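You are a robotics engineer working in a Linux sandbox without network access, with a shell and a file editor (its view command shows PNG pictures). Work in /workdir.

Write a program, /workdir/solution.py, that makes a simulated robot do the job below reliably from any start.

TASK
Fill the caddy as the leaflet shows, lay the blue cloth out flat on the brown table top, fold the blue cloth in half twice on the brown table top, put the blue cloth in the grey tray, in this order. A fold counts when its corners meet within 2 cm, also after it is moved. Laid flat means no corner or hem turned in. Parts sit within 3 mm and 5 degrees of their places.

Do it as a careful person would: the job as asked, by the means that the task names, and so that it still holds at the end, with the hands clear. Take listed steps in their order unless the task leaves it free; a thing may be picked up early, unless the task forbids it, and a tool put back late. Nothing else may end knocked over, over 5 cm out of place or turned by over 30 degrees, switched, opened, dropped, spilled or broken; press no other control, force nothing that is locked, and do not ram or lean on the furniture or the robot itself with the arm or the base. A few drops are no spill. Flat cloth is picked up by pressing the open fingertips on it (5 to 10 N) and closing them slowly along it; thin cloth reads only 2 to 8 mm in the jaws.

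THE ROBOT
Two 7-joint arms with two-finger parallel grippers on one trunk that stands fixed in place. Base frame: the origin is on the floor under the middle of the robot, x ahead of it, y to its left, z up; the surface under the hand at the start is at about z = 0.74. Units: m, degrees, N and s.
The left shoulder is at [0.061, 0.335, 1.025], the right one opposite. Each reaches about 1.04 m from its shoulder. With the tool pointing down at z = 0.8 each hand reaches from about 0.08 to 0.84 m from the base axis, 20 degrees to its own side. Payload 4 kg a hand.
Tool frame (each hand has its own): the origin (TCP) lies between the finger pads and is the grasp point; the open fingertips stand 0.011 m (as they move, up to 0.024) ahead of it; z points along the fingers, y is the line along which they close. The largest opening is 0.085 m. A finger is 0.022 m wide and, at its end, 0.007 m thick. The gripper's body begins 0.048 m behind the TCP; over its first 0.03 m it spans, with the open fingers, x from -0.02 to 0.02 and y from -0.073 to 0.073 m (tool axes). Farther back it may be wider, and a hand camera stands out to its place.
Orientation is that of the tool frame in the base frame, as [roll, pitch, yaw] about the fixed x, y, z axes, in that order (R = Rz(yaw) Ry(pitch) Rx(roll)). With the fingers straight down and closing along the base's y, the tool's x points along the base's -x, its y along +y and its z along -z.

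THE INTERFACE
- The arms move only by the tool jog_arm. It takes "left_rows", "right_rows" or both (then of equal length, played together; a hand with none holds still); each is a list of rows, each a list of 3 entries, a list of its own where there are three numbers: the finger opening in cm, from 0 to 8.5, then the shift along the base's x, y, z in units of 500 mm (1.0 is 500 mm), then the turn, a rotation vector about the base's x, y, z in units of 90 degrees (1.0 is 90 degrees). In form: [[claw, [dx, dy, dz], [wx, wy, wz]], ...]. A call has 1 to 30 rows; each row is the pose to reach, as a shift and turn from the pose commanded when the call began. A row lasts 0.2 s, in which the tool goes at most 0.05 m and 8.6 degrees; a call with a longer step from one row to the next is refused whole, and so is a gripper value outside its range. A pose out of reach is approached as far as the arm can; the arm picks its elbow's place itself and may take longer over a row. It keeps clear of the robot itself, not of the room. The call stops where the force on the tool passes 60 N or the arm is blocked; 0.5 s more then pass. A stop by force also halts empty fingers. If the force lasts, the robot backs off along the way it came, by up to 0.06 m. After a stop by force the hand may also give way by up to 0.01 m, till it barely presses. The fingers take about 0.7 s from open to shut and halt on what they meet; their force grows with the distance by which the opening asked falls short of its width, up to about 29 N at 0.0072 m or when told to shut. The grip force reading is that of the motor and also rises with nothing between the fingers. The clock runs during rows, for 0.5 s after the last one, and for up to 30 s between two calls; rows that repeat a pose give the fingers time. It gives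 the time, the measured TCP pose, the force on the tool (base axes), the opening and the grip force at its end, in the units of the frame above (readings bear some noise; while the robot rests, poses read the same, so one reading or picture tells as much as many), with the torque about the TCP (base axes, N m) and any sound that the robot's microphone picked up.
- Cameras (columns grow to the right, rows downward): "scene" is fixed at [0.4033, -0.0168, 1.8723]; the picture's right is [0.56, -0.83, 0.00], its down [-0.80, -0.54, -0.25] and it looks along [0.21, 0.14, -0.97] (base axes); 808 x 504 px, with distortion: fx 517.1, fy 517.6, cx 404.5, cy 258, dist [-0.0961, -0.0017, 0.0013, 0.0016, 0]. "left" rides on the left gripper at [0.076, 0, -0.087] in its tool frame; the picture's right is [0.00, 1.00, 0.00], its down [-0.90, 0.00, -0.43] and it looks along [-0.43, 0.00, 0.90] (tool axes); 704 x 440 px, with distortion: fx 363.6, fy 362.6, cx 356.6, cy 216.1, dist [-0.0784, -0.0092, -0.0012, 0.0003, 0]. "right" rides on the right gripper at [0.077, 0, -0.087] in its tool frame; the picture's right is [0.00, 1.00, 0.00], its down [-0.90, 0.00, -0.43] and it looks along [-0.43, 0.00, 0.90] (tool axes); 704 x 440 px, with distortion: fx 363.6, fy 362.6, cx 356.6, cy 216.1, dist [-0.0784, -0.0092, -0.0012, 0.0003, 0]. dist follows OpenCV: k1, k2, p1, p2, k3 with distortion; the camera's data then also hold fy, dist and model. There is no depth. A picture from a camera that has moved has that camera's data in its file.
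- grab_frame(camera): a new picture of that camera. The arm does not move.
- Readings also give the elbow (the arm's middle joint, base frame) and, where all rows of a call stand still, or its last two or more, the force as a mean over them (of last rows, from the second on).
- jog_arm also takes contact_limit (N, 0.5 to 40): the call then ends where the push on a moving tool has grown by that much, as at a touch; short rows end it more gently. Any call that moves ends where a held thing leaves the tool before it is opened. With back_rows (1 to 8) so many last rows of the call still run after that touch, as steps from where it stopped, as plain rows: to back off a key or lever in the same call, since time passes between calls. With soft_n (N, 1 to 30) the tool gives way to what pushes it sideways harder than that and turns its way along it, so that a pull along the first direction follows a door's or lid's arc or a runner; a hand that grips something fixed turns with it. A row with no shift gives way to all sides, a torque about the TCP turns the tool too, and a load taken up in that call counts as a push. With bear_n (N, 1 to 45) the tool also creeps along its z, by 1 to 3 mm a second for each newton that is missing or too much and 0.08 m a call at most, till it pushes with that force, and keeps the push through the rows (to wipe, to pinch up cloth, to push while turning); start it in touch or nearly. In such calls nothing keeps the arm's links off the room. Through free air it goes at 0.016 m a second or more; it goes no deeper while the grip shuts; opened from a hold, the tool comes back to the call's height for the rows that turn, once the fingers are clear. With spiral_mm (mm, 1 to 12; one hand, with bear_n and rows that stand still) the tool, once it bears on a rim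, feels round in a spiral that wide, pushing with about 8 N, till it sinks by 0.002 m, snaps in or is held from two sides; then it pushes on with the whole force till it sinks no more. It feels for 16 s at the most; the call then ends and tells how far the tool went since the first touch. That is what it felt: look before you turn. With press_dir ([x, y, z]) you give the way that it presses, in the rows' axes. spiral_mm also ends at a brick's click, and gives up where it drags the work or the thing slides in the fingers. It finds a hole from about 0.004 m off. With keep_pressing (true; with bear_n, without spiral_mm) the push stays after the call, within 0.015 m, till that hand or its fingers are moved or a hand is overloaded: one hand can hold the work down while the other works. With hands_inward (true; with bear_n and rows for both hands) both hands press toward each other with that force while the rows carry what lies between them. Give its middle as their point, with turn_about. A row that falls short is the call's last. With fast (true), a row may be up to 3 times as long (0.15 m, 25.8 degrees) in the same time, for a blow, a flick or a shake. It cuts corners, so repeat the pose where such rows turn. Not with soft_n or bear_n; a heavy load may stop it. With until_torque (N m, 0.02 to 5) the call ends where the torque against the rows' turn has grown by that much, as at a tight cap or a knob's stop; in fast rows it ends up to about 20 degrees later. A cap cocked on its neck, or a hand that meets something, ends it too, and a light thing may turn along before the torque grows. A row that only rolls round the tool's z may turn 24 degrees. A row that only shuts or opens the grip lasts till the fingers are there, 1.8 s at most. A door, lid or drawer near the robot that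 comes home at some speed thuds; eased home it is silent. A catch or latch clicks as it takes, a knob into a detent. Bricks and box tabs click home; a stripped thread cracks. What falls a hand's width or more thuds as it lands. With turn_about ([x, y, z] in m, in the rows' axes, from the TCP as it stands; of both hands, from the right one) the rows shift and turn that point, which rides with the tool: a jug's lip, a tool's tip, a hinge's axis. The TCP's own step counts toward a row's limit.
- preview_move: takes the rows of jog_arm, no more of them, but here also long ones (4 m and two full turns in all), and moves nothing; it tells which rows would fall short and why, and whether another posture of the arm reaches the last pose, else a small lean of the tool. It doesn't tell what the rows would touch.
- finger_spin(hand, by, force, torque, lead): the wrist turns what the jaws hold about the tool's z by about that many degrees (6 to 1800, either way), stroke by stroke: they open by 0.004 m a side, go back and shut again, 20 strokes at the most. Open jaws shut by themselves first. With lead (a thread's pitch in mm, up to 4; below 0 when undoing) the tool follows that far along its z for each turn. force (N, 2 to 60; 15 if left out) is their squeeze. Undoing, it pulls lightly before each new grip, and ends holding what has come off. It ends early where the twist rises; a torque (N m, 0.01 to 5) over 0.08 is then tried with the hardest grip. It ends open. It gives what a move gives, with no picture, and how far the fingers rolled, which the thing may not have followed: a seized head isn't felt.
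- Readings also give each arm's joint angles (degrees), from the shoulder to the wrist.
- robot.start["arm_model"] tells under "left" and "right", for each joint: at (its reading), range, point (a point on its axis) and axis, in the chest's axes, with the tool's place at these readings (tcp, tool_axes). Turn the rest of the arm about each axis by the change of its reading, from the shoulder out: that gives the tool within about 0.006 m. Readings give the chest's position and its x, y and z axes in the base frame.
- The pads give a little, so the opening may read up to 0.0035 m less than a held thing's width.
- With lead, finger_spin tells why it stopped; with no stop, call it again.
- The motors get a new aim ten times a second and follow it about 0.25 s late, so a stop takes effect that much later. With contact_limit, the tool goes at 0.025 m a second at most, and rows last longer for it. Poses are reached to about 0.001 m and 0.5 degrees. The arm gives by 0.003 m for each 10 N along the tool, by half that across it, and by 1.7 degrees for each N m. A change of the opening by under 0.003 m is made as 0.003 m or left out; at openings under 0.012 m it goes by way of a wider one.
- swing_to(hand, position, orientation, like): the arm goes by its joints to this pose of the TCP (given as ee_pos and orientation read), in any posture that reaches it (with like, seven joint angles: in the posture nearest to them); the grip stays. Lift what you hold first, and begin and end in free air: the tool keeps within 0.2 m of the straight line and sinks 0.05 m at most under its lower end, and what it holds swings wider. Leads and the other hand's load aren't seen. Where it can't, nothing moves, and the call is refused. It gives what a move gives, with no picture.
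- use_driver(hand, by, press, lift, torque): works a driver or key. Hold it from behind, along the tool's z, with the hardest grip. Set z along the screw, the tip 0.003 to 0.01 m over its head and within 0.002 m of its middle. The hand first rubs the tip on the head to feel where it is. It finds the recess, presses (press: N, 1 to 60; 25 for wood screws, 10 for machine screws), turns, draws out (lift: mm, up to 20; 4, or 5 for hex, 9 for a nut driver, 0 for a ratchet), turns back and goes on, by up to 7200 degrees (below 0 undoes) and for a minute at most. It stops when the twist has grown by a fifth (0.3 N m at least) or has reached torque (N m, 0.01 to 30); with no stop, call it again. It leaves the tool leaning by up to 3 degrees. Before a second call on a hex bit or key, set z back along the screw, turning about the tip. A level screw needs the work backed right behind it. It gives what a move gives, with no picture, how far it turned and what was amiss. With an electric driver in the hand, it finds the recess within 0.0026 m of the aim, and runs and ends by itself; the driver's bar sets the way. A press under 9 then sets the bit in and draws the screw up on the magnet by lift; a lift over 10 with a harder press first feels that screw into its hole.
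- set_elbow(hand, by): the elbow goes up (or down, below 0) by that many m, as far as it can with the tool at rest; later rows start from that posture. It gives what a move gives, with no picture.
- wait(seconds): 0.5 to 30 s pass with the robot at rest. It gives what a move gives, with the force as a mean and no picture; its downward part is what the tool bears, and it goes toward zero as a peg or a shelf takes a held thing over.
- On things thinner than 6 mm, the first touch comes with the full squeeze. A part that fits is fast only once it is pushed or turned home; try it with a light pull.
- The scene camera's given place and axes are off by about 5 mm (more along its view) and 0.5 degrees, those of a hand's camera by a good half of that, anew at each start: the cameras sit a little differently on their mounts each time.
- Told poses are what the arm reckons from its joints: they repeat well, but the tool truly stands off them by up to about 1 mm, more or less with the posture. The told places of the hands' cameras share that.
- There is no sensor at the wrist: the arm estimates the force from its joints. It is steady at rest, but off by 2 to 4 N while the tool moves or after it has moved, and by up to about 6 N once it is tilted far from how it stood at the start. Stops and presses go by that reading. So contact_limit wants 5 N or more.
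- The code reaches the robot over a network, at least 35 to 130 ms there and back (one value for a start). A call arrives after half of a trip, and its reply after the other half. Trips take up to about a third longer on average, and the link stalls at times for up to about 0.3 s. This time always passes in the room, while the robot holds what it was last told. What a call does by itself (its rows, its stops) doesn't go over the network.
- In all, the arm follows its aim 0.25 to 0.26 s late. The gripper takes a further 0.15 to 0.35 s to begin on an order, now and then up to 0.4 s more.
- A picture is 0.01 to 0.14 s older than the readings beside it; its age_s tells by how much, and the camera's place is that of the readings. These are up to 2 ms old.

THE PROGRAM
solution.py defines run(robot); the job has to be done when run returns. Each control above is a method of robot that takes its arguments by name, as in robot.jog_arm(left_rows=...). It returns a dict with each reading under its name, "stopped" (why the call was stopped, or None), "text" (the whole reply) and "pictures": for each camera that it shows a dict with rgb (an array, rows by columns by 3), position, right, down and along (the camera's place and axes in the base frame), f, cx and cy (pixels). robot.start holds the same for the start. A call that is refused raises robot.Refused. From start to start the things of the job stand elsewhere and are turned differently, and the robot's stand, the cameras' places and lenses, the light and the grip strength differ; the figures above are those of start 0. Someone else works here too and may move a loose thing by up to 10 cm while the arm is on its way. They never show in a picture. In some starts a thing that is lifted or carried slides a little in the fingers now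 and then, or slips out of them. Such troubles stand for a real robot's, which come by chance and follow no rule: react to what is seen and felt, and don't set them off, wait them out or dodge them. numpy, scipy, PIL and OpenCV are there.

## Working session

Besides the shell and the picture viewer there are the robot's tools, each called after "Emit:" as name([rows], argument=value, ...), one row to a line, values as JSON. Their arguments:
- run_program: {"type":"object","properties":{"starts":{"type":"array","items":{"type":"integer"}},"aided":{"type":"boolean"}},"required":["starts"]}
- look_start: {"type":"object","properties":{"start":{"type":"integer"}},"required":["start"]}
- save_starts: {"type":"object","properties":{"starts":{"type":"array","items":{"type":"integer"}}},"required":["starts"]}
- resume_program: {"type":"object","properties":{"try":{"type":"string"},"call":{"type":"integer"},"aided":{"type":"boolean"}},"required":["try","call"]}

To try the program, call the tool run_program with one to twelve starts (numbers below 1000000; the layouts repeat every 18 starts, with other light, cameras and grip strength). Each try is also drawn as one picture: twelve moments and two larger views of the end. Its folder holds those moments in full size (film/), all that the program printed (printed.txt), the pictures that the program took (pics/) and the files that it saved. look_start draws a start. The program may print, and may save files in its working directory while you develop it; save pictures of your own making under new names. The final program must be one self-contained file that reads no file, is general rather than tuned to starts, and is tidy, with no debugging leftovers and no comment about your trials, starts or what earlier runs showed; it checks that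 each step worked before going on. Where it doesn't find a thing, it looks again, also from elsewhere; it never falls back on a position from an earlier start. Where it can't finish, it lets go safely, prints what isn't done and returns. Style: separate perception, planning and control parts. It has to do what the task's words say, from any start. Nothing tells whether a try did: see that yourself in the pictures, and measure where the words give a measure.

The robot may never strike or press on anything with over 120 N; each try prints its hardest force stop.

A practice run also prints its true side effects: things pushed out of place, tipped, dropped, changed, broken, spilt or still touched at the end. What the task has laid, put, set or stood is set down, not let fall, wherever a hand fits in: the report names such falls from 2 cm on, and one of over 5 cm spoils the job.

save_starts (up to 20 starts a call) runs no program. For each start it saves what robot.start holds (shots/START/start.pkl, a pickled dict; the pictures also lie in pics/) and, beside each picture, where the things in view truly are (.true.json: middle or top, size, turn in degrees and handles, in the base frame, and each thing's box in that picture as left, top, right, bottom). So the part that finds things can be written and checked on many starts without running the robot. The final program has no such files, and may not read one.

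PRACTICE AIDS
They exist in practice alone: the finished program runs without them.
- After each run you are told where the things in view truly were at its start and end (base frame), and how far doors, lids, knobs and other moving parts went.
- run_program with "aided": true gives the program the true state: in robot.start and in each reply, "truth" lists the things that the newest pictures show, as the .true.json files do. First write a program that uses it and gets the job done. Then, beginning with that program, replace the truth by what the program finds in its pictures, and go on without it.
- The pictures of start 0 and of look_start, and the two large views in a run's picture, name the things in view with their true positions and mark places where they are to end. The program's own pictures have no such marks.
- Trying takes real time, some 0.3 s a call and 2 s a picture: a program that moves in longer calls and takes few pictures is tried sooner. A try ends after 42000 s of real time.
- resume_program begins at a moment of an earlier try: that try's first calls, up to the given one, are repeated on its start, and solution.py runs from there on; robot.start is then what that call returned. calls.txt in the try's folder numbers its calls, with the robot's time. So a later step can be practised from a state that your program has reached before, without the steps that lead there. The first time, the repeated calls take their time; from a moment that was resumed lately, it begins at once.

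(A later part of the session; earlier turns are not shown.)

```bash
cd /workdir && wc -l src/* && ls dev
```

```text
   36 src/00_head.py
   95 src/10_geom.py
  237 src/20_view.py
  215 src/22_parts.py
   45 src/24_table.py
  142 src/26_cloth.py
   90 src/40_reach.py
   78 src/42_plan_caddy.py
   75 src/44_plan_table.py
  179 src/46_plan_cloth.py
  168 src/60_control.py
  171 src/80_caddy_job.py
   39 src/82_tray_job.py
  206 src/86_cloth_job.py
   43 src/90_run.py
 1819 total
e1.py
e10.py
e11.py
e12.py
e13.py
e2.py
e3.py
e4.py
e5.py
e6.py
e7.py
e8.py
e9.py
ex.sh
explib.py
f1.py
f2.py
f3.py
f4.py
g1.py
g2.py
g3.py
g4.py
g5.py
g6.py
g7.py
h0.py
h1.py
hook.py
i1.py
i2.py
i5.py
lib.py
m.py
mk.sh
mock.py
mont.py
names.py
o.py
passes.py
r0.py
show.py
sub.py
t10.py
t11.py
t12.py
t13.py
t14.py
t15.py
t16.py
t17.py
t18.py
t19.py
t20.py
t21.py
t22.py
t23.py
t24.py
t25.py
t26.py
t27.py
t28.py
t3.py
t4.py
t5.py
t6.py
t7.py
t8.py
t9.py
t_cal.py
t_cal2.py
tail.py
vis.py
x2.py
xl.py
zc.py
```

```bash
cd /workdir && cat src/86_cloth_job.py src/90_run.py
```

```text
# ---------------------------------------------------------------- the job: the cloth

class ClothHands:
    """The single moves with the cloth: looking at it, pinching it up, laying it and letting it go."""

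    def __init__(self, arms, eyes, area, whereabouts):
        self.arms, self.eyes, self.area = arms, eyes, area
        self.whereabouts = np.asarray(whereabouts, float)

    def look(self):
        cloth = None
        for _ in range(4):
            self.arms.travel(cloth_view_poses(self.whereabouts), OPEN, over=0.9)
            cloth = find_cloth([self.eyes.look(h) for h in HANDS], self.whereabouts)
            self.whereabouts = cloth.middle if cloth else self.eyes.search("cloth", lambda seen: find_heap(seen, TABLE_GRID))
            if cloth and cloth.whole:
                break
        if cloth is None:
            raise Trouble("the cloth is not to be seen")
        return cloth

    def held(self):
        return [h for h in HANDS if self.arms.jaws[h] == 0 and self.arms.opening(h) > 0.0011]

    def span(self):
        return self.arms.pose("left").xy - self.arms.pose("right").xy

    def come_down(self, poses, jaws):
        self.arms.travel(RESTING | {h: p.at_height(0.81) for h, p in poses.items()}, jaws, over=0.89)
        self.arms.follow({h: [p.shifted(0.004 * UP)] for h, p in poses.items()}, step=0.015)

    def slide(self, poses, slides):
        """Presses the shut fingertips on the cloth and draws it along."""
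        self.come_down(poses, 0.0)
        self.arms.bear(slides, np.zeros(6), 4.0)
        self.arms.rise(poses, 0.03)

    def closing_slides(self, hold):
        return {h: hold.drift - SIDE[h] * hold.slack * at(unit(self.span()), 0) for h in hold.pinches}

    def take(self, hold):
        """Presses the open fingertips on the cloth and closes them along it. Returns the hands that have it."""
        self.come_down(hold.pinches, hold.jaws)
        self.arms.bear(self.closing_slides(hold), np.linspace(hold.jaws, 0, round(hold.jaws) + 1), hold.push)
        self.arms.rise(hold.pinches, 0.014)
        return self.held()

    def smooth_out(self, slides, jaws=4.0):
        """Sets the pinches down and draws them flat by opening the fingers on them."""
        self.arms.follow({h: [self.arms.pose(h).at_height(TOUCH + 0.004)] for h in slides}, step=0.012)
        self.arms.bear(slides, np.linspace(0, jaws, 4), 5.0)
        self.arms.rise(slides, 0.05)

    def undo(self, hold):
        self.smooth_out({h: -slide for h, slide in self.closing_slides(hold).items()}, hold.jaws)

    def release(self, hands, jaws=1.8):
        self.arms.set_jaws(hands, jaws)
        self.arms.rise(hands, 0.05)

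    def lift(self, hold, middle, z, width):
        paths = carrying_path(hold, {h: self.arms.pose(h) for h in hold.pinches}, middle, width, z)
        if self.arms.follow(paths):
            self.check_grip(hold)
            self.arms.go({h: path[-1:] for h, path in paths.items()})

    def check_grip(self, hold):
        if len(self.held()) < len(hold.pinches):
            raise Trouble("it slipped out of the fingers")

    def stretch(self, most=0.43):
        """Draws the hands apart till the cloth between them is taut. Returns their spacing, eased."""
        room = (most - norm(self.span())) / 2 * unit(self.span())
        goals = {h: self.arms.pose(h).shifted(SIDE[h] * room) for h in HANDS}
        self.arms.follow({h: [turned_pose(h, goal.pos, goal.yaw)] for h, goal in goals.items()}, step=0.003, contact_limit=5)
        return norm(self.span()) - 0.006

    def lay(self, hold, stations, width):
        self.check_grip(hold)
        self.arms.follow(paths_through(hold, stations[:1], width), step=0.03)
        self.check_grip(hold)
        self.arms.go(paths_through(hold, stations[1:], width), step=0.025)
        self.whereabouts = 0.62 * stations[-1][0] + 0.38 * stations[0][0]

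    def set_down(self):
        """After a mishap: lays what is still held toward the middle of the work area."""
        holding = self.held()
        for hand in set(HANDS) - set(holding):
            self.arms.follow({hand: [self.arms.pose(hand).at_height(max(0.9, self.arms.pose(hand).pos[2])), RESTING[hand]]})
        if holding:
            self.whereabouts = self.area.middle(CLOTH)
            along = 0.08 * direction(90 * SIDE[holding[0]] if len(holding) == 1 else 0)
            for goal, z in ((self.whereabouts - along, self.arms.pose(holding[0]).pos[2]), (self.whereabouts + along, TOUCH + 0.012)):
                poses = {h: self.arms.pose(h) for h in holding}
                shift = goal - np.mean([pose.xy for pose in poses.values()], 0)
                self.arms.follow({h: [turned_pose(h, at(pose.xy + shift, z), pose.yaw)] for h, pose in poses.items()}, step=0.025)
            self.release(holding, 4.0)


class Spreading:
    """Brings the cloth from any state to lying flat and square."""

    PASSES = 13

    def __init__(self, hands, posts):
        self.hands, self.area, self.posts = hands, hands.area, posts
        self.let_go, self.missed, self.poor, self.nearly = [], [], 0, 0

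    def lay_flat(self):
        for _ in range(self.PASSES):
            cloth = self.hands.look()
            try:
                if lies_open(cloth):
                    cloth = self.square_up(cloth)
                    if lies_flat(cloth, 0.003 * min(self.nearly, 2)):
                        return cloth
                    self.nearly += 1
                self.hang_anew(cloth)
            except Trouble as trouble:
                print(f"cloth: {trouble}; looking again")
                self.hands.set_down()
        raise Trouble("the cloth does not come to lie flat")

    def square_up(self, cloth):
        """Draws the wrinkles out along both diagonals, then pulls on the shorter one till they are equal."""
        cloth = self.pull(cloth, np.argmax(cloth.diagonals), 0.01)
        for count in range(5):
            excess = np.ptp(cloth.diagonals)
            if not lies_open(cloth) or (count and excess < 0.005):
                break
            cloth = self.pull(cloth, np.argmin(cloth.diagonals), 0.004 + excess / 2.7)
        return cloth

    def pull(self, cloth, diagonal, by):
        self.hands.slide(*plan_pull(cloth, diagonal, min(by, 0.028), self.posts))
        return self.hands.look()

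    def hang_anew(self, cloth):
        self.poor = self.poor + 1 if cloth.share < 0.5 else 0
        hold = plan_spreading(cloth, self.posts, self.let_go, self.missed) if self.poor % 5 < 4 else None
        hold = hold or plan_trailing(cloth, self.posts, self.let_go, self.missed)
        if hold is None:
            raise Trouble("no corner of it can be taken")
        got = self.hands.take(hold)
        if len(got) < len(hold.pinches):
            self.missed += [pinch.xy for h, pinch in hold.pinches.items() if h not in got]
            self.poor = max(0, self.poor - 1)
            self.hands.undo(hold)
            return
        (self.hang_and_lay if len(got) == 2 else self.draw_out)(hold)
        self.let_go, self.missed = [self.hands.arms.pose(h).xy for h in got], []

    def hang_and_lay(self, hold):
        width = max(0.185, norm(self.hands.span()) - 0.006)
        self.hands.lift(hold, self.area.middle(CLOTH + 0.05), TOUCH + FULL_DROP + 0.02, width)
        width, way = self.hands.stretch(), direction(hold.way)
        drop, ahead = (FULL_DROP, 0.13) if width < CLOTH - 0.015 else (0.19, 0.04)
        self.hands.lay(hold, draping_stations(self.area.middle(width + 0.07) + ahead * way, hold.way, drop), width)
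        self.hands.undo(hold)

    def draw_out(self, hold):
        stations = draping_stations(np.array([self.area.middle(CLOTH)[0], self.area.left - 0.075]), hold.way, 0.36)
        self.hands.lift(hold, *stations[0], 0.0)
        self.hands.lay(hold, stations, 0.0)
        self.hands.smooth_out({"right": 0.015 * direction(hold.way)})


class Folding:
    """Folds the flat cloth by lifting it along its middle and laying it down doubled, and puts it in the tray."""

    def __init__(self, hands, tray, posts):
        self.hands, self.arms, self.area, self.tray, self.posts = hands, hands.arms, hands.area, tray, posts

    def lay_doubled(self, hold, end, drag=0.06, floor=0.0, rim=0.0):
        width = norm(self.hands.span()) if len(hold.pinches) == 2 else 0.0
        stations = sweeping_stations(end, hold.way, drag, floor, rim)
        self.hands.lift(hold, *stations[0], width)
        self.hands.lay(hold, stations, width)
        self.hands.release(hold.pinches)
        return self.hands.look()

    def take(self, plan, cloth):
        for aside in (0, 0.004, -0.004, 0):
            hold = plan(cloth, aside)
            if len(self.hands.take(hold)) == len(hold.pinches) and max(self.arms.opening(h) for h in hold.pinches) < 0.007:
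                return hold
            self.hands.undo(hold)
            cloth = self.hands.look()
        raise Trouble("it can't be pinched up")

    def first(self, cloth):
        x = self.area.middle(CLOTH)[0]
        y = leftmost_clear(min(self.area.left - 0.05, 0.03), [x], self.posts)
        return self.lay_doubled(self.take(plan_first_fold, cloth), np.array([x, y]))

    def second(self, cloth):
        x = max(self.area.near + 0.185, 0.535)
        y = leftmost_clear(min(self.area.left - 0.03, self.tray.home.xy[1] + 0.3, 0.14), np.linspace(x - 0.06, x, 3), self.posts)
        return self.lay_doubled(self.take(plan_second_fold, cloth), np.array([x, y - 0.057]))

    def into_tray(self, cloth):
        self.tray.slide_to(toward_home(self.tray.place, self.tray.home, cloth))
        hold = self.take(lambda seen, _: plan_carrying(seen, nearest_angle(self.tray.place.yaw, 0, 90)), self.hands.look())
        return self.lay_doubled(hold, self.tray.place.xy + 0.064 * direction(hold.way), 0.022, TRAY_FLOOR - TABLE, TRAY_RIM - TRAY_FLOOR)


# ---------------------------------------------------------------- the job

def clear_table(arms, eyes, caddy):
    """Looks the table over and slides the tray out of the way. Returns the tray and the hands for the cloth."""
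    views = eyes.survey()
    tray = TrayWork(arms, eyes, views)
    heap = eyes.search("cloth", lambda seen: find_heap(seen, TABLE_GRID), views=views)
    bare = bare_table(views, TABLE_GRID)
    taken = obstacles(np.minimum(bare, bare_table(views, TABLE_GRID, TABLE + 0.012)), TABLE_GRID, caddy, tray.place, find_cloth(views, heap))
    area = plan_work_area(taken, TABLE_GRID, near_edge(bare, TABLE_GRID))
    tray.slide_to(plan_parking(taken, TABLE_GRID, area, tray.place))
    return tray, ClothHands(arms, eyes, area, heap)


def do_job(arms, eyes, to_do):
    """Works through the steps, and strikes each off the list once it is seen to be done."""
    caddy = CaddyWork(arms, eyes)
    arms.unwind([h for h in HANDS if arms.is_wound(h)])
    views = eyes.survey()
    arms.travel({"right": RESTING["right"]})
    caddy.fill(views)
    to_do.pop(0)
    tray, hands = clear_table(arms, eyes, caddy.caddy)
    posts = caddy.posts() + caddy_posts(caddy.caddy)
    cloth = Spreading(hands, posts).lay_flat()
    to_do.pop(0)
    folding = Folding(hands, tray, posts)
    cloth = folding.second(folding.first(cloth))
    to_do.pop(0)
    folding.into_tray(cloth)
    tray.slide_to(tray.home)
    to_do.pop(0)


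def run(robot):
    arms = Arms(robot)
    to_do = ["fill the caddy", "lay the cloth flat", "fold it twice", "put it in the tray"]
    try:
        do_job(arms, Eyes(arms), to_do)
    except (Trouble, robot.Refused) as trouble:
        print(f"not done: {', '.join(to_do)} ({trouble})")
        arms.let_go()
    arms.follow({h: [within_reach(h, arms.pose(h).at_height(1.0))] for h in HANDS})
```

```bash
cd /workdir && cat src/46_plan_cloth.py
```

```text
# ---------------------------------------------------------------- planning: the cloth

FULL_DROP, HALF_DROP = CLOTH - 0.02, CLOTH / 2 - 0.02    # how far cloth hangs below the fingertips


@dataclass(frozen=True, eq=False)
class Hold:
    """How the hands take the cloth and lay it down. pinches are their poses when they take it, from this opening
    and with this push, sliding toward each other by slack and along by drift. When they lay it, they have these yaws,
    line is the bearing from the right hand to the left, and way is the bearing in which they draw it."""
    pinches: dict
    yaws: dict
    line: float
    way: float
    jaws: float = 3.8
    push: float = 8.0
    slack: float = 0.0
    drift: tuple = (0.0, 0.0, 0.0)

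    def poses(self, middle, width, z):
        return {h: turned_pose(h, at(middle + SIDE[h] * width / 2 * direction(self.line), z), yaw) for h, yaw in self.yaws.items()}


def point_pinch(tip):
    """The spot and the bearing of a ridge along a tip's middle, far enough in for both fingers to stand on cloth."""
    inset = np.clip(0.026 / math.tan(math.radians(min(tip.angle, 90) / 2)) - 0.011, 0.019, 0.034)
    return tip.xy + inset * tip.inward, bearing(tip.inward)


def hem_pinch(cloth, tip, toward):
    """The spot and the bearing of a ridge square to the hem that leads from a tip toward another, or None if none does."""
    way = unit(toward - tip.xy)
    first, second = (cloth.edge_near(tip.xy + along * way) for along in (0.012, 0.06))
    if tip.angle < 64 or norm(second - tip.xy - 0.06 * way) > 0.02 or way @ tip.inward < 0.3:
        return None
    hem = unit(second - first)
    across = leftward(hem) * np.sign(leftward(way) @ tip.inward)
    along = 0.028 + 0.011 / math.tan(math.radians(min(tip.angle, 90)))
    return cloth.edge_near(tip.xy + along * hem) + 0.011 * across, bearing(across)


def tip_cost(tip, let_go, missed):
    """Low for a tip that is likely a true corner. What was let go of last is less so than what hung from it."""
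    cost = max(0.0, tip.angle - 105) / 40 + (0.0 if tip.clean else max(0.1, (tip.angle - 50) / 60)) + max(0.0, tip.gap - 0.012) * 50
    cost += 0.3 * any(norm(tip.xy - xy) < 0.07 for xy in let_go)
    return cost + 0.5 * sum(norm(tip.xy - xy) < 0.05 for xy in missed)


def corner_holds(tips, cloth, posts):
    """The ways to take these two tips, one in each hand, each with its cost."""
    for (left, right), flips in itertools.product(itertools.permutations(tips), itertools.product((0, 180), repeat=2)):
        line = nearest_angle(bearing(left.xy - right.xy), 90)
        if abs(line - 90) > 115:
            continue
        outward = 1.0 if ((left.xy + right.xy) / 2 - cloth.middle) @ direction(line - 90) > 0 else -1.0
        pinches, yaws, cost = {}, {}, abs(line - 90) / 180
        for hand, tip, other, flip in zip(HANDS, (left, right), (right, left), flips):
            by_hem = hem_pinch(cloth, tip, other.xy) if cloth.share > HEAPED else None
            spot, ridge = by_hem or point_pinch(tip)
            pinches[hand] = tool_pose(hand, at(spot, TOUCH), ridge + flip)
            carried = pinches[hand].yaw + 90 - line
            yaws[hand] = nearest_angle(bearing([-outward, 0 if by_hem else -SIDE[hand]]) + flip, carried)
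            laid = turned_pose(hand, [0.48 + 0.13 * outward, SIDE[hand] * 0.12 - 0.12, TOUCH], yaws[hand])
            askew = abs(nearest_angle(pinches[hand].yaw - ridge - flip, 0)) + abs(laid.yaw - yaws[hand])
            cost += askew / 30 + ((yaws[hand] - carried) / 100) ** 2 + norm(pinches[hand].lean) / 12 + flip / 1800
        gap = gap_between_hands(*pinches.values())
        if gap > 0.03 and all(gap_to_posts(p, 4, posts) > 0.006 for p in pinches.values()):
            yield cost, Hold(pinches, yaws, 90.0, 90 - 90 * outward, slack=min(0.016, (gap - 0.03) / 2))


def plan_spreading(cloth, posts, let_go, missed):
    """The hold most likely to have two neighbouring corners, or None."""
    options = []
    for a, b in itertools.combinations(cloth.tips, 2):
        apart = norm(a.xy - b.xy)
        if 0.12 < apart < 1.5 * CLOTH:
            cost = 4 * abs(CLOTH - apart) + 0.8 * (apart > CLOTH + 0.03)
            cost += min(0.4, 10 * cloth.swerve(a.xy, b.xy)) if cloth.share > HEAPED else 0.0
            cost += tip_cost(a, let_go, missed) + tip_cost(b, let_go, missed)
            options += [(cost + 0.3 * effort, hold) for effort, hold in corner_holds((a, b), cloth, posts)]
    return min(options, key=lambda option: option[0], default=(0, None))[1]


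def plan_trailing(cloth, posts, let_go, missed):
    """The right hand alone on one tip, to draw the cloth out along the table. None if no tip can be taken."""
    options = []
    for tip, flip in itertools.product(cloth.tips, (0, 180)):
        spot, ridge = point_pinch(tip)
        pinch = tool_pose("right", at(spot, TOUCH), ridge + flip)
        askew = abs(nearest_angle(pinch.yaw - ridge - flip, 0))
        if gap_to_posts(pinch, 4, posts) > 0.006:
            cost = tip_cost(tip, let_go, missed) + askew / 60 + norm(pinch.lean) / 30
            options.append((cost, Hold({"right": pinch}, {"right": -90.0 - flip}, 0.0, 90.0)))
    return min(options, key=lambda option: option[0], default=(0, None))[1]


def fingertip_pose(hand, xy, way, posts):
    """Shut fingers on this spot, set to push this way, with the camera on the side that suits better."""
    poses = [tool_pose(hand, at(xy, TOUCH), bearing(way) + turn) for turn in (90, -90)]
    return max(poses, key=lambda pose: min(gap_to_posts(pose, 0, posts), 0.03) - abs(pose.yaw - free_yaw(hand, xy)) / 10000)


def plan_pull(cloth, diagonal, by, posts):
    """Fingertips set inside the two ends of a diagonal, and their slides outward."""
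    ends = sorted((cloth.corners[diagonal].xy, cloth.corners[diagonal + 2].xy), key=lambda xy: -xy[1])
    out = {h: SIDE[h] * unit(ends[0] - ends[1]) for h in HANDS}
    return {h: fingertip_pose(h, xy - 0.04 * out[h], out[h], posts) for h, xy in zip(HANDS, ends)}, {h: by * out[h] for h in HANDS}


def plan_first_fold(cloth, aside):
    """The hands take the middles of two opposite hems, and turn to lay the fold along x."""
    left, right = (cloth.edge_near(sum(cloth.side_toward(angle)) / 2) for angle in (80, 260))
    along = unit(left - right)
    pinches = {h: tool_pose(h, at(xy - SIDE[h] * 0.013 * along + aside * leftward(along), TOUCH), bearing(along) - 180)
               for h, xy in zip(HANDS, (left, right))}
    return Hold(pinches, {h: -180.0 for h in HANDS}, 0.0, 90.0)


def plan_second_fold(cloth, aside):
    """The right hand takes both hems halfway between their corners, and the left hand the first fold square across from it."""
    a, b = cloth.side_toward(-90)
    along = leftward(unit(b - a))
    middle = (a + b) / 2 + aside * leftward(along)
    spots = {"left": cloth.edge_near(middle + CLOTH / 2 * along) - 0.019 * along, "right": cloth.edge_near(middle) + 0.009 * along}
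    pinches = {h: tool_pose(h, at(middle + ((xy - middle) @ along) * along, TOUCH), bearing(-SIDE[h] * along)) for h, xy in spots.items()}
    return Hold(pinches, {"left": -90.0, "right": -270.0}, 90.0, 0.0, jaws=5.0, push=10.0, slack=0.002)


def leftmost_clear(y, xs, posts):
    """The largest y, up to this one, at which the left hand clears the posts with its camera on its left."""
    return next((trial for trial in np.arange(y, y - 0.1, -0.005)
                 if all(gap_to_posts(tool_pose("left", [x, trial, TOUCH], -90), 5, posts) > 0.012 for x in xs)), y - 0.1)


def plan_carrying(cloth, way, lean=8.0, bite=0.028, push=10.0):
    """The right hand's pinch round the middle of the last fold. It leans so that the outer finger scrapes along
    the table and turns the fold up, while the inner one stays in its place."""
    a, b = cloth.side_toward(0)
    out, half, tilt = -leftward(unit(b - a)), 0.022, math.sin(math.radians(lean))
    spot = at(cloth.edge_near((a + b) / 2) + (half - bite + TIP * tilt) * out, TOUCH + half * tilt)
    pinch = replace(tool_pose("right", spot, bearing(out) - 90), lean=tuple(-lean * out))
    return Hold({"right": pinch}, {"right": way - 90}, 0.0, way, jaws=200 * half, push=push, drift=at(-half * out, -half * tilt / 2))


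def carrying_path(hold, start, middle, width, z):
    """From the hands' poses straight up, then across and round with the cloth hanging between them."""
    span = start.get("left", start["right"]).xy - start["right"].xy
    first_middle, first_line = start["right"].xy + span / 2, nearest_angle(bearing(span), hold.line)
    end = hold.poses(middle, width, z)
    path = {h: [] for h in start}
    for share, height in ((0, 0.25), (0.02, 0.6), (0.1, 0.92), (0.3, 1), (0.55, 1), (0.8, 1), (1, 1)):
        centre = first_middle + share * (middle - first_middle)
        for h in start:
            xy = centre + SIDE[h] * width / 2 * direction(first_line + share * (hold.line - first_line))
            path[h].append(turned_pose(h, at(xy, TOUCH + height * (z - TOUCH)), start[h].yaw + share * (end[h].yaw - start[h].yaw)))
    return path


def draping_stations(end, way, drop):
    """The (middle, z) down and along which a cloth that hangs so far trails out flat behind the hands."""
    return [(end - back * direction(way), TOUCH + z) for back, z in
            ((drop + 0.07, drop + 0.02), (drop + 0.045, drop - 0.005), (drop - 0.005, drop - 0.04), (0.045, 0.017), (0, 0.004))]


def sweeping_stations(end, way, drag, floor=0.0, rim=0.0):
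    """The (middle, z) of an arc that keeps a doubled cloth nearly taut while its hems are drawn so far along the floor."""
    arc = ((1, 1, 1.15 + rim / HALF_DROP), (1, 1, 1.06), (0.62, 0.6, 0.93), (0.35, 0.5, 0.7), (0.1, 0.4, 0.3), (0, 0.25, 0.12), (0, 0, 0.03))
    return [(end - (swing * HALF_DROP + left * drag) * direction(way), TOUCH + floor + height * HALF_DROP) for swing, left, height in arc]


def paths_through(hold, stations, width):
    poses = [hold.poses(middle, width, z) for middle, z in stations]
    return {h: [p[h] for p in poses] for h in hold.yaws}


def cloth_view_poses(xy):
    return {h: tool_pose(h, at([xy[0], xy[1] + SIDE[h] * 0.13], 1.06), -90 * SIDE[h]) for h in HANDS}
```

```bash
cd /workdir && cat src/00_head.py src/10_geom.py src/26_cloth.py src/40_reach.py
```

```text
"""Fill the cleaning caddy, spread the blue cloth, fold it twice and put it in the grey tray.

Parts: geometry, perception (pictures to places), planning (places to poses),
control (poses to motion) and the job that ties them together.
Units are metres, degrees and newtons in the base frame; jaw openings are in cm.
"""
import itertools
import math
from dataclasses import dataclass, field, replace
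from functools import cached_property

import cv2
import numpy as np
from scipy import ndimage
from scipy.optimize import least_squares
from scipy.spatial.transform import Rotation

HANDS = ("left", "right")
SIDE = {"left": 1.0, "right": -1.0}
TABLE = 0.74                # height of the table top
TIP = 0.024                 # nearly shut fingertips stand this far ahead of the TCP
TOUCH = TABLE + TIP         # TCP height at which they meet the table
OPEN = 8.5
SHOULDER = {"left": np.array([0.061, 0.335, 1.025]), "right": np.array([0.061, -0.335, 1.025])}
UPPER_ARM, FOREARM, HAND_LENGTH = 0.421, 0.314, 0.31
EASY_JOINTS = [-15, 20, 0, 88, 0, 78, -60]
WRIST_TURN = 148.0          # how far the last joint is turned either way
CLOTH = 0.292               # the cloth's side
HEAPED = 0.32               # a cloth that covers less than this share of its size is a heap
CAMERA_IN_TOOL = np.array([0.076, 0.0, -0.087])


class Trouble(Exception):
    """A step that did not work."""


# ---------------------------------------------------------------- geometry

UP = np.array([0, 0, 1.0])
POINTING_DOWN = Rotation.from_euler("xyz", [180, 0, 180], degrees=True)


def norm(v):
    return float(np.linalg.norm(v))


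def unit(v):
    v = np.asarray(v, float)
    return v / max(norm(v), 1e-9)


def direction(angle):
    return np.array([math.cos(math.radians(angle)), math.sin(math.radians(angle))])


def bearing(v):
    return math.degrees(math.atan2(v[1], v[0]))


def leftward(v):
    return np.array([-v[1], v[0]])


def nearest_angle(angle, to, period=360.0):
    return to + (angle - to + period / 2) % period - period / 2


def at(xy, z):
    xy = np.asarray(xy, float)[..., :2]
    return np.concatenate([xy, np.full(xy.shape[:-1] + (1,), z)], -1)


def ramp(values, low, high):
    """0 at low, 1 at high, and no more or less beyond them."""
    return np.clip((values - low) / (high - low), 0, 1)


@dataclass(frozen=True, eq=False)
class Placed:
    """Something flat and level: its middle and the bearing of its own x."""
    xy: np.ndarray
    yaw: float

    def point(self, local):
        return self.xy + self.way(local)

    def way(self, local):
        return np.asarray(local, float) @ np.array([direction(self.yaw), direction(self.yaw + 90)])

    def local(self, xy):
        return (np.asarray(xy, float) - self.xy) @ np.array([direction(self.yaw), direction(self.yaw + 90)]).T


@dataclass(frozen=True, eq=False)
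class Pose:
    """A tool pose. yaw is the way the hand's camera looks, and is not wrapped;
    lean is the way and the angle by which the fingers swing out from straight down."""
    pos: np.ndarray
    yaw: float
    lean: tuple = (0.0, 0.0)

    @property
    def rotation(self):
        swing = Rotation.from_rotvec([self.lean[1], -self.lean[0], 0.0], degrees=True)
        return swing * Rotation.from_euler("z", self.yaw, degrees=True) * POINTING_DOWN

    @property
    def xy(self):
        return self.pos[:2]

    def at_height(self, z):
        return replace(self, pos=at(self.pos, z))

    def shifted(self, by):
        return replace(self, pos=self.pos + np.pad(np.asarray(by, float), (0, 3 - len(by))))

    def toward(self, other, share):
        lean = np.add(self.lean, share * np.subtract(other.lean, self.lean))
        return Pose(self.pos + share * (other.pos - self.pos), self.yaw + share * (other.yaw - self.yaw), tuple(lean))

    def turn_to(self, other):
        return math.hypot(other.yaw - self.yaw, norm(np.subtract(other.lean, self.lean)))


def pose_of(pos, rotation, yaw_near):
    along = rotation.apply([0, 0, 1.0])
    lean = unit(along[:2]) * math.degrees(math.acos(min(1.0, -along[2])))
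    rest = Pose(pos, 0.0, tuple(lean)).rotation.inv() * rotation
    return Pose(np.array(pos, float), nearest_angle(-rest.as_rotvec(degrees=True)[2], yaw_near), tuple(lean))


# ---------------------------------------------------------------- perception: the cloth

def blueness(view):
    red, blue = (cv2.GaussianBlur(view.rgb[..., k], (0, 0), 0.7) for k in (0, 2))
    return (blue - red) / (blue + red + 24)


def cloth_pixels(view):
    """1 on cloth, its grey sheen included."""
    tint = blueness(view)
    blue = (tint > 0.24) & (view.rgb[..., 1] > 1.15 * view.rgb[..., 0])
    blue = ndimage.binary_opening(blue, iterations=1)
    blue = ndimage.binary_dilation(blue, iterations=5, mask=tint > 0.05)
    return ndimage.binary_fill_holes(blue).astype(np.float32)


@dataclass(frozen=True, eq=False)
class Tip:
    """A corner of the cloth's outline, the way into the cloth from it, the angle there, and how much
    of a point is missing from it. It is clean where two straight stretches meet in it."""
    xy: np.ndarray
    inward: np.ndarray
    angle: float
    gap: float = 0.0
    clean: bool = False


class Cloth:
    """The cloth's outline from above, counter-clockwise in steps of a millimetre."""

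    def __init__(self, outline, whole):
        self.outline, self.whole = outline, whole
        moments = cv2.moments(outline.astype(np.float32) * 1000)
        self.share = abs(moments["m00"]) / 1e6 / CLOTH ** 2
        self.middle = np.array([moments["m10"], moments["m01"]]) / moments["m00"] / 1000

    def nearest(self, xy):
        return int(np.argmin(np.linalg.norm(self.outline - xy, axis=1)))

    def edge_near(self, xy):
        return self.outline[self.nearest(xy)]

    def depth(self, xy):
        """How far inside the outline this point lies."""
        return cv2.pointPolygonTest(self.outline.astype(np.float32) * 1000, tuple(1000 * np.asarray(xy)), True) / 1000

    def swerve(self, a, b):
        """How far the outline strays from the straight line between two of its corners."""
        return max(abs(self.depth(xy)) for xy in np.linspace(a, b, 16)[2:-2])

    def wedges(self, span):
        ahead, behind = (np.roll(self.outline, k, 0) - self.outline for k in (-span, span))
        first = np.arctan2(ahead[:, 1], ahead[:, 0])
        angle = (np.arctan2(behind[:, 1], behind[:, 0]) - first) % (2 * np.pi)
        return np.degrees(angle), np.degrees(first + angle / 2)

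    def meeting(self, index, start, end):
        """The tip made by the stretches of outline from start to end mm on either side of this place."""
        points, ways, crooked = [], [], 0.0
        for side in (1, -1):
            stretch = self.outline.take(index + side * np.arange(start, end), 0, mode="wrap")
            way, point = cv2.fitLine(np.float32(stretch * 1000), cv2.DIST_HUBER, 1.5, 0.01, 0.001).reshape(2, 2).astype(float)
            points.append(point / 1000)
            ways.append(way * np.sign(way @ (stretch[-1] - stretch[0])))
            crooked = max(crooked, np.percentile(np.abs((stretch - points[-1]) @ leftward(way)), 90))
        xy = points[0] + ways[0] * np.linalg.lstsq(np.column_stack([ways[0], -ways[1]]), points[1] - points[0], rcond=None)[0][0]
        angle = (bearing(ways[1]) - bearing(ways[0])) % 360
        clean = crooked < 0.0035 and 65 < angle < 115 and norm(xy - self.outline[index]) < 0.025
        return Tip(self.outline[index], direction(bearing(ways[0]) + angle / 2), angle, -self.depth(xy), clean)

    @cached_property
    def tips(self):
        (near, _), (wide, inward) = self.wedges(12), self.wedges(28)
        angle = (near + wide) / 2
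        tips = []
        for i in np.flatnonzero((angle == ndimage.minimum_filter1d(angle, 31, mode="wrap")) & (angle < 148)):
            tip = self.meeting(i, 20, 75)
            tips.append(tip if tip.clean and self.share > HEAPED else Tip(self.outline[i], direction(inward[i]), angle[i]))
        return tips

    @cached_property
    def corners(self):
        """The four corners of a cloth that lies about square, counter-clockwise."""
        turn = cv2.minAreaRect(self.outline.astype(np.float32) * 1000)[2] % 90
        return [self.meeting(int(np.argmax(self.outline @ direction(turn + 45 + 90 * k))), 14, 60) for k in range(4)]

    @cached_property
    def sides(self):
        """The corners' places in pairs, one pair for each side."""
        return [(self.corners[k].xy, self.corners[(k + 1) % 4].xy) for k in range(4)]

    @cached_property
    def lengths(self):
        return np.array([norm(b - a) for a, b in self.sides])

    @cached_property
    def diagonals(self):
        return np.array([norm(self.corners[k].xy - self.corners[k + 2].xy) for k in (0, 1)])

    def side_toward(self, angle):
        """The ends of the side that faces this way."""
        return max(self.sides, key=lambda side: unit(sum(side) / 2 - self.middle) @ direction(angle))


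def lies_open(cloth):
    """Whether the outline is about the whole square, wrinkles and crumpled corners aside."""
    return cloth.share > 0.85 and cloth.lengths.min() > CLOTH - 0.04 and all(abs(c.angle - 90) < 30 for c in cloth.corners)


def lies_flat(cloth, curl=0.0):
    """Whether the outline is the whole square, with no corner or hem turned in. curl allows for a tip that stands up."""
    return (cloth.share > 0.94 and cloth.lengths.min() > CLOTH - 0.016 - curl and all(c.gap < 0.009 + curl for c in cloth.corners)
            and max(cloth.swerve(*side) for side in cloth.sides) < 0.014 + curl)


def find_heap(views, grid):
    """The middle of the broadest blue patch, or None if none is broad enough to be the cloth."""
    blue = mean_of(np.array([view.seen(cloth_pixels(view), grid.level(TABLE + 0.01)) for view in views])) > 0.6
    breadth = ndimage.distance_transform_edt(blue) * grid.pitch
    labels, _ = ndimage.label(blue)
    return grid.xy[labels == labels.ravel()[np.argmax(breadth)]].mean(0) if breadth.max() > 0.034 else None


def find_cloth(views, near, reach=0.27):
    """The cloth round this place, as far as all views agree on it at some height."""
    grid = Grid(np.subtract(near, reach), np.add(near, reach), 0.001)
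    images = [cloth_pixels(view) for view in views]
    covered = np.zeros(grid.shape, bool)
    for z in TABLE + np.array([0.002, 0.007, 0.012, 0.018, 0.025, 0.033]):
        seen = np.array([view.seen(image, grid.level(z)) for view, image in zip(views, images)])
        if z < TABLE + 0.005:
            unseen = np.isnan(seen).all(0)
            covered |= (seen >= 0.5).any(0) & ~(seen < 0.5).any(0)
        else:
            covered |= ((seen >= 0.5).sum(0) >= 2) & ~(seen < 0.5).any(0)
    covered = largest_patch(covered)
    if covered.sum() * grid.pitch ** 2 < 0.004:
        return None
    whole = not (ndimage.binary_dilation(covered, iterations=3) & ~ndimage.binary_erosion(~unseen)).any()
    return Cloth(grid.outline(covered), whole)


# ---------------------------------------------------------------- planning: reach and clearance

# Balls (tool frame, radius) that wrap the knuckles, the camera, the gripper's body and the wrist.
HAND_BALLS = np.array([[0, -0.04, -0.04, 0.022], [0, 0.04, -0.04, 0.022], [0.08, -0.028, -0.1, 0.024],
                       [0.08, 0.028, -0.1, 0.024], [0, 0, -0.1, 0.046], [0, 0, -0.2, 0.048], [0, 0, -0.3, 0.052]])


def free_yaw(hand, xy):
    """The yaw at which the last wrist joint stands in the middle of its range."""
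    return bearing(np.asarray(xy)[:2] - SHOULDER[hand][:2]) - 180.0


def reach_margin(hand, pose):
    """Roughly how far (m) the pose lies inside what the arm can do with its elbow up and ahead."""
    along = pose.rotation.apply([0, 0, 1.0])
    wrist = pose.pos - HAND_LENGTH * along - SHOULDER[hand]
    span = norm(wrist)
    if not 0.26 < span < 0.71:
        return min(span - 0.26, 0.71 - span)
    out = wrist / span
    up = unit(np.array([0, 0, 1.0]) - out[2] * out)
    ahead = (UPPER_ARM ** 2 - FOREARM ** 2 + span ** 2) / (2 * span)
    elbow = ahead * out + math.sqrt(UPPER_ARM ** 2 - ahead ** 2) * up
    bend = math.degrees(math.acos(np.clip(unit(wrist - elbow) @ along, -1, 1)))
    return min(span - 0.26, 0.71 - span, (112 - bend) * 0.003, elbow[:2] @ unit(wrist[:2]) - 0.09)


def within_reach(hand, pose):
    """The pose, leant away from the shoulder or toward it as far as the arm needs."""
    outward = unit(pose.xy - SHOULDER[hand][:2])
    best = (-math.inf, pose)
    for extra in sorted(range(-24, 42), key=abs):
        leant = replace(pose, lean=tuple(np.add(pose.lean, extra * outward)))
        margin = reach_margin(hand, leant)
        if margin > 0:
            return leant
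        best = max(best, (margin, leant), key=lambda option: option[0])
    return best[1]


def turned_pose(hand, pos, yaw):
    """Fingers down at pos, turned toward this yaw as far as the wrist goes."""
    middle = free_yaw(hand, pos)
    return within_reach(hand, Pose(np.array(pos, float), float(np.clip(yaw, middle - WRIST_TURN, middle + WRIST_TURN))))


def tool_pose(hand, pos, yaw, period=360.0):
    """As turned_pose, for a yaw that may be reached either way round."""
    return turned_pose(hand, pos, nearest_angle(yaw, free_yaw(hand, pos), period))


def hand_balls(pose):
    return pose.pos + pose.rotation.apply(HAND_BALLS[:, :3]), HAND_BALLS[:, 3]


def gap_between_hands(one, other):
    (a, radii), (b, _) = hand_balls(one), hand_balls(other)
    return float((np.linalg.norm(a[:, None] - b, axis=2) - radii[:, None] - radii).min())


def kept_apart(poses, least=0.26):
    """The poses, moved apart if need be, so that two hands can turn without their cameras meeting."""
    span = poses["left"].xy - poses["right"].xy if len(poses) == 2 else [least, 0]
    extra = max(0.0, least - norm(span)) / 2 * unit(span)
    return {h: turned_pose(h, pose.shifted(SIDE[h] * extra).pos, pose.yaw) if extra.any() else pose for h, pose in poses.items()}


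def travel_paths(starts, goals, over):
    """Up to the height over, across and down to the goals."""
    rise, arrive = ({h: within_reach(h, p.at_height(over)) if over > p.pos[2] else p for h, p in poses.items()}
                    for poses in (starts, goals))
    halfway = {h: rise[h].toward(arrive[h], 0.5) for h in goals}
    halfway = {h: turned_pose(h, p.pos, p.yaw) for h, p in halfway.items()}
    return {h: [stage[h] for stage in (rise, kept_apart(rise), kept_apart(halfway), kept_apart(arrive), arrive, goals)] for h in goals}


def gap_to_posts(pose, jaws, posts):
    """How near the hand comes to upright posts (x, y, radius, top)."""
    if not len(posts):
        return math.inf
    posts = np.asarray(posts, float)
    fingers = np.array([[0, side * (jaws / 200 + 0.005), z] for side in (-1, 1) for z in (0.01, -0.015)])
    knuckles = np.array([[0, side * (jaws / 200 + 0.012), -0.04] for side in (-1, 1)])
    centres = pose.pos + pose.rotation.apply(np.vstack([fingers, knuckles, HAND_BALLS[:, :3]]))
    radii = np.r_[[0.012] * 4, [0.02] * 2, HAND_BALLS[:, 3]]
    beside = np.linalg.norm(centres[:, None, :2] - posts[:, :2], axis=2) - posts[:, 2]
    above = np.maximum(centres[:, 2:] - posts[:, 3], 0)
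    return float((np.hypot(np.maximum(beside, 0), above) - radii[:, None]).min())
```

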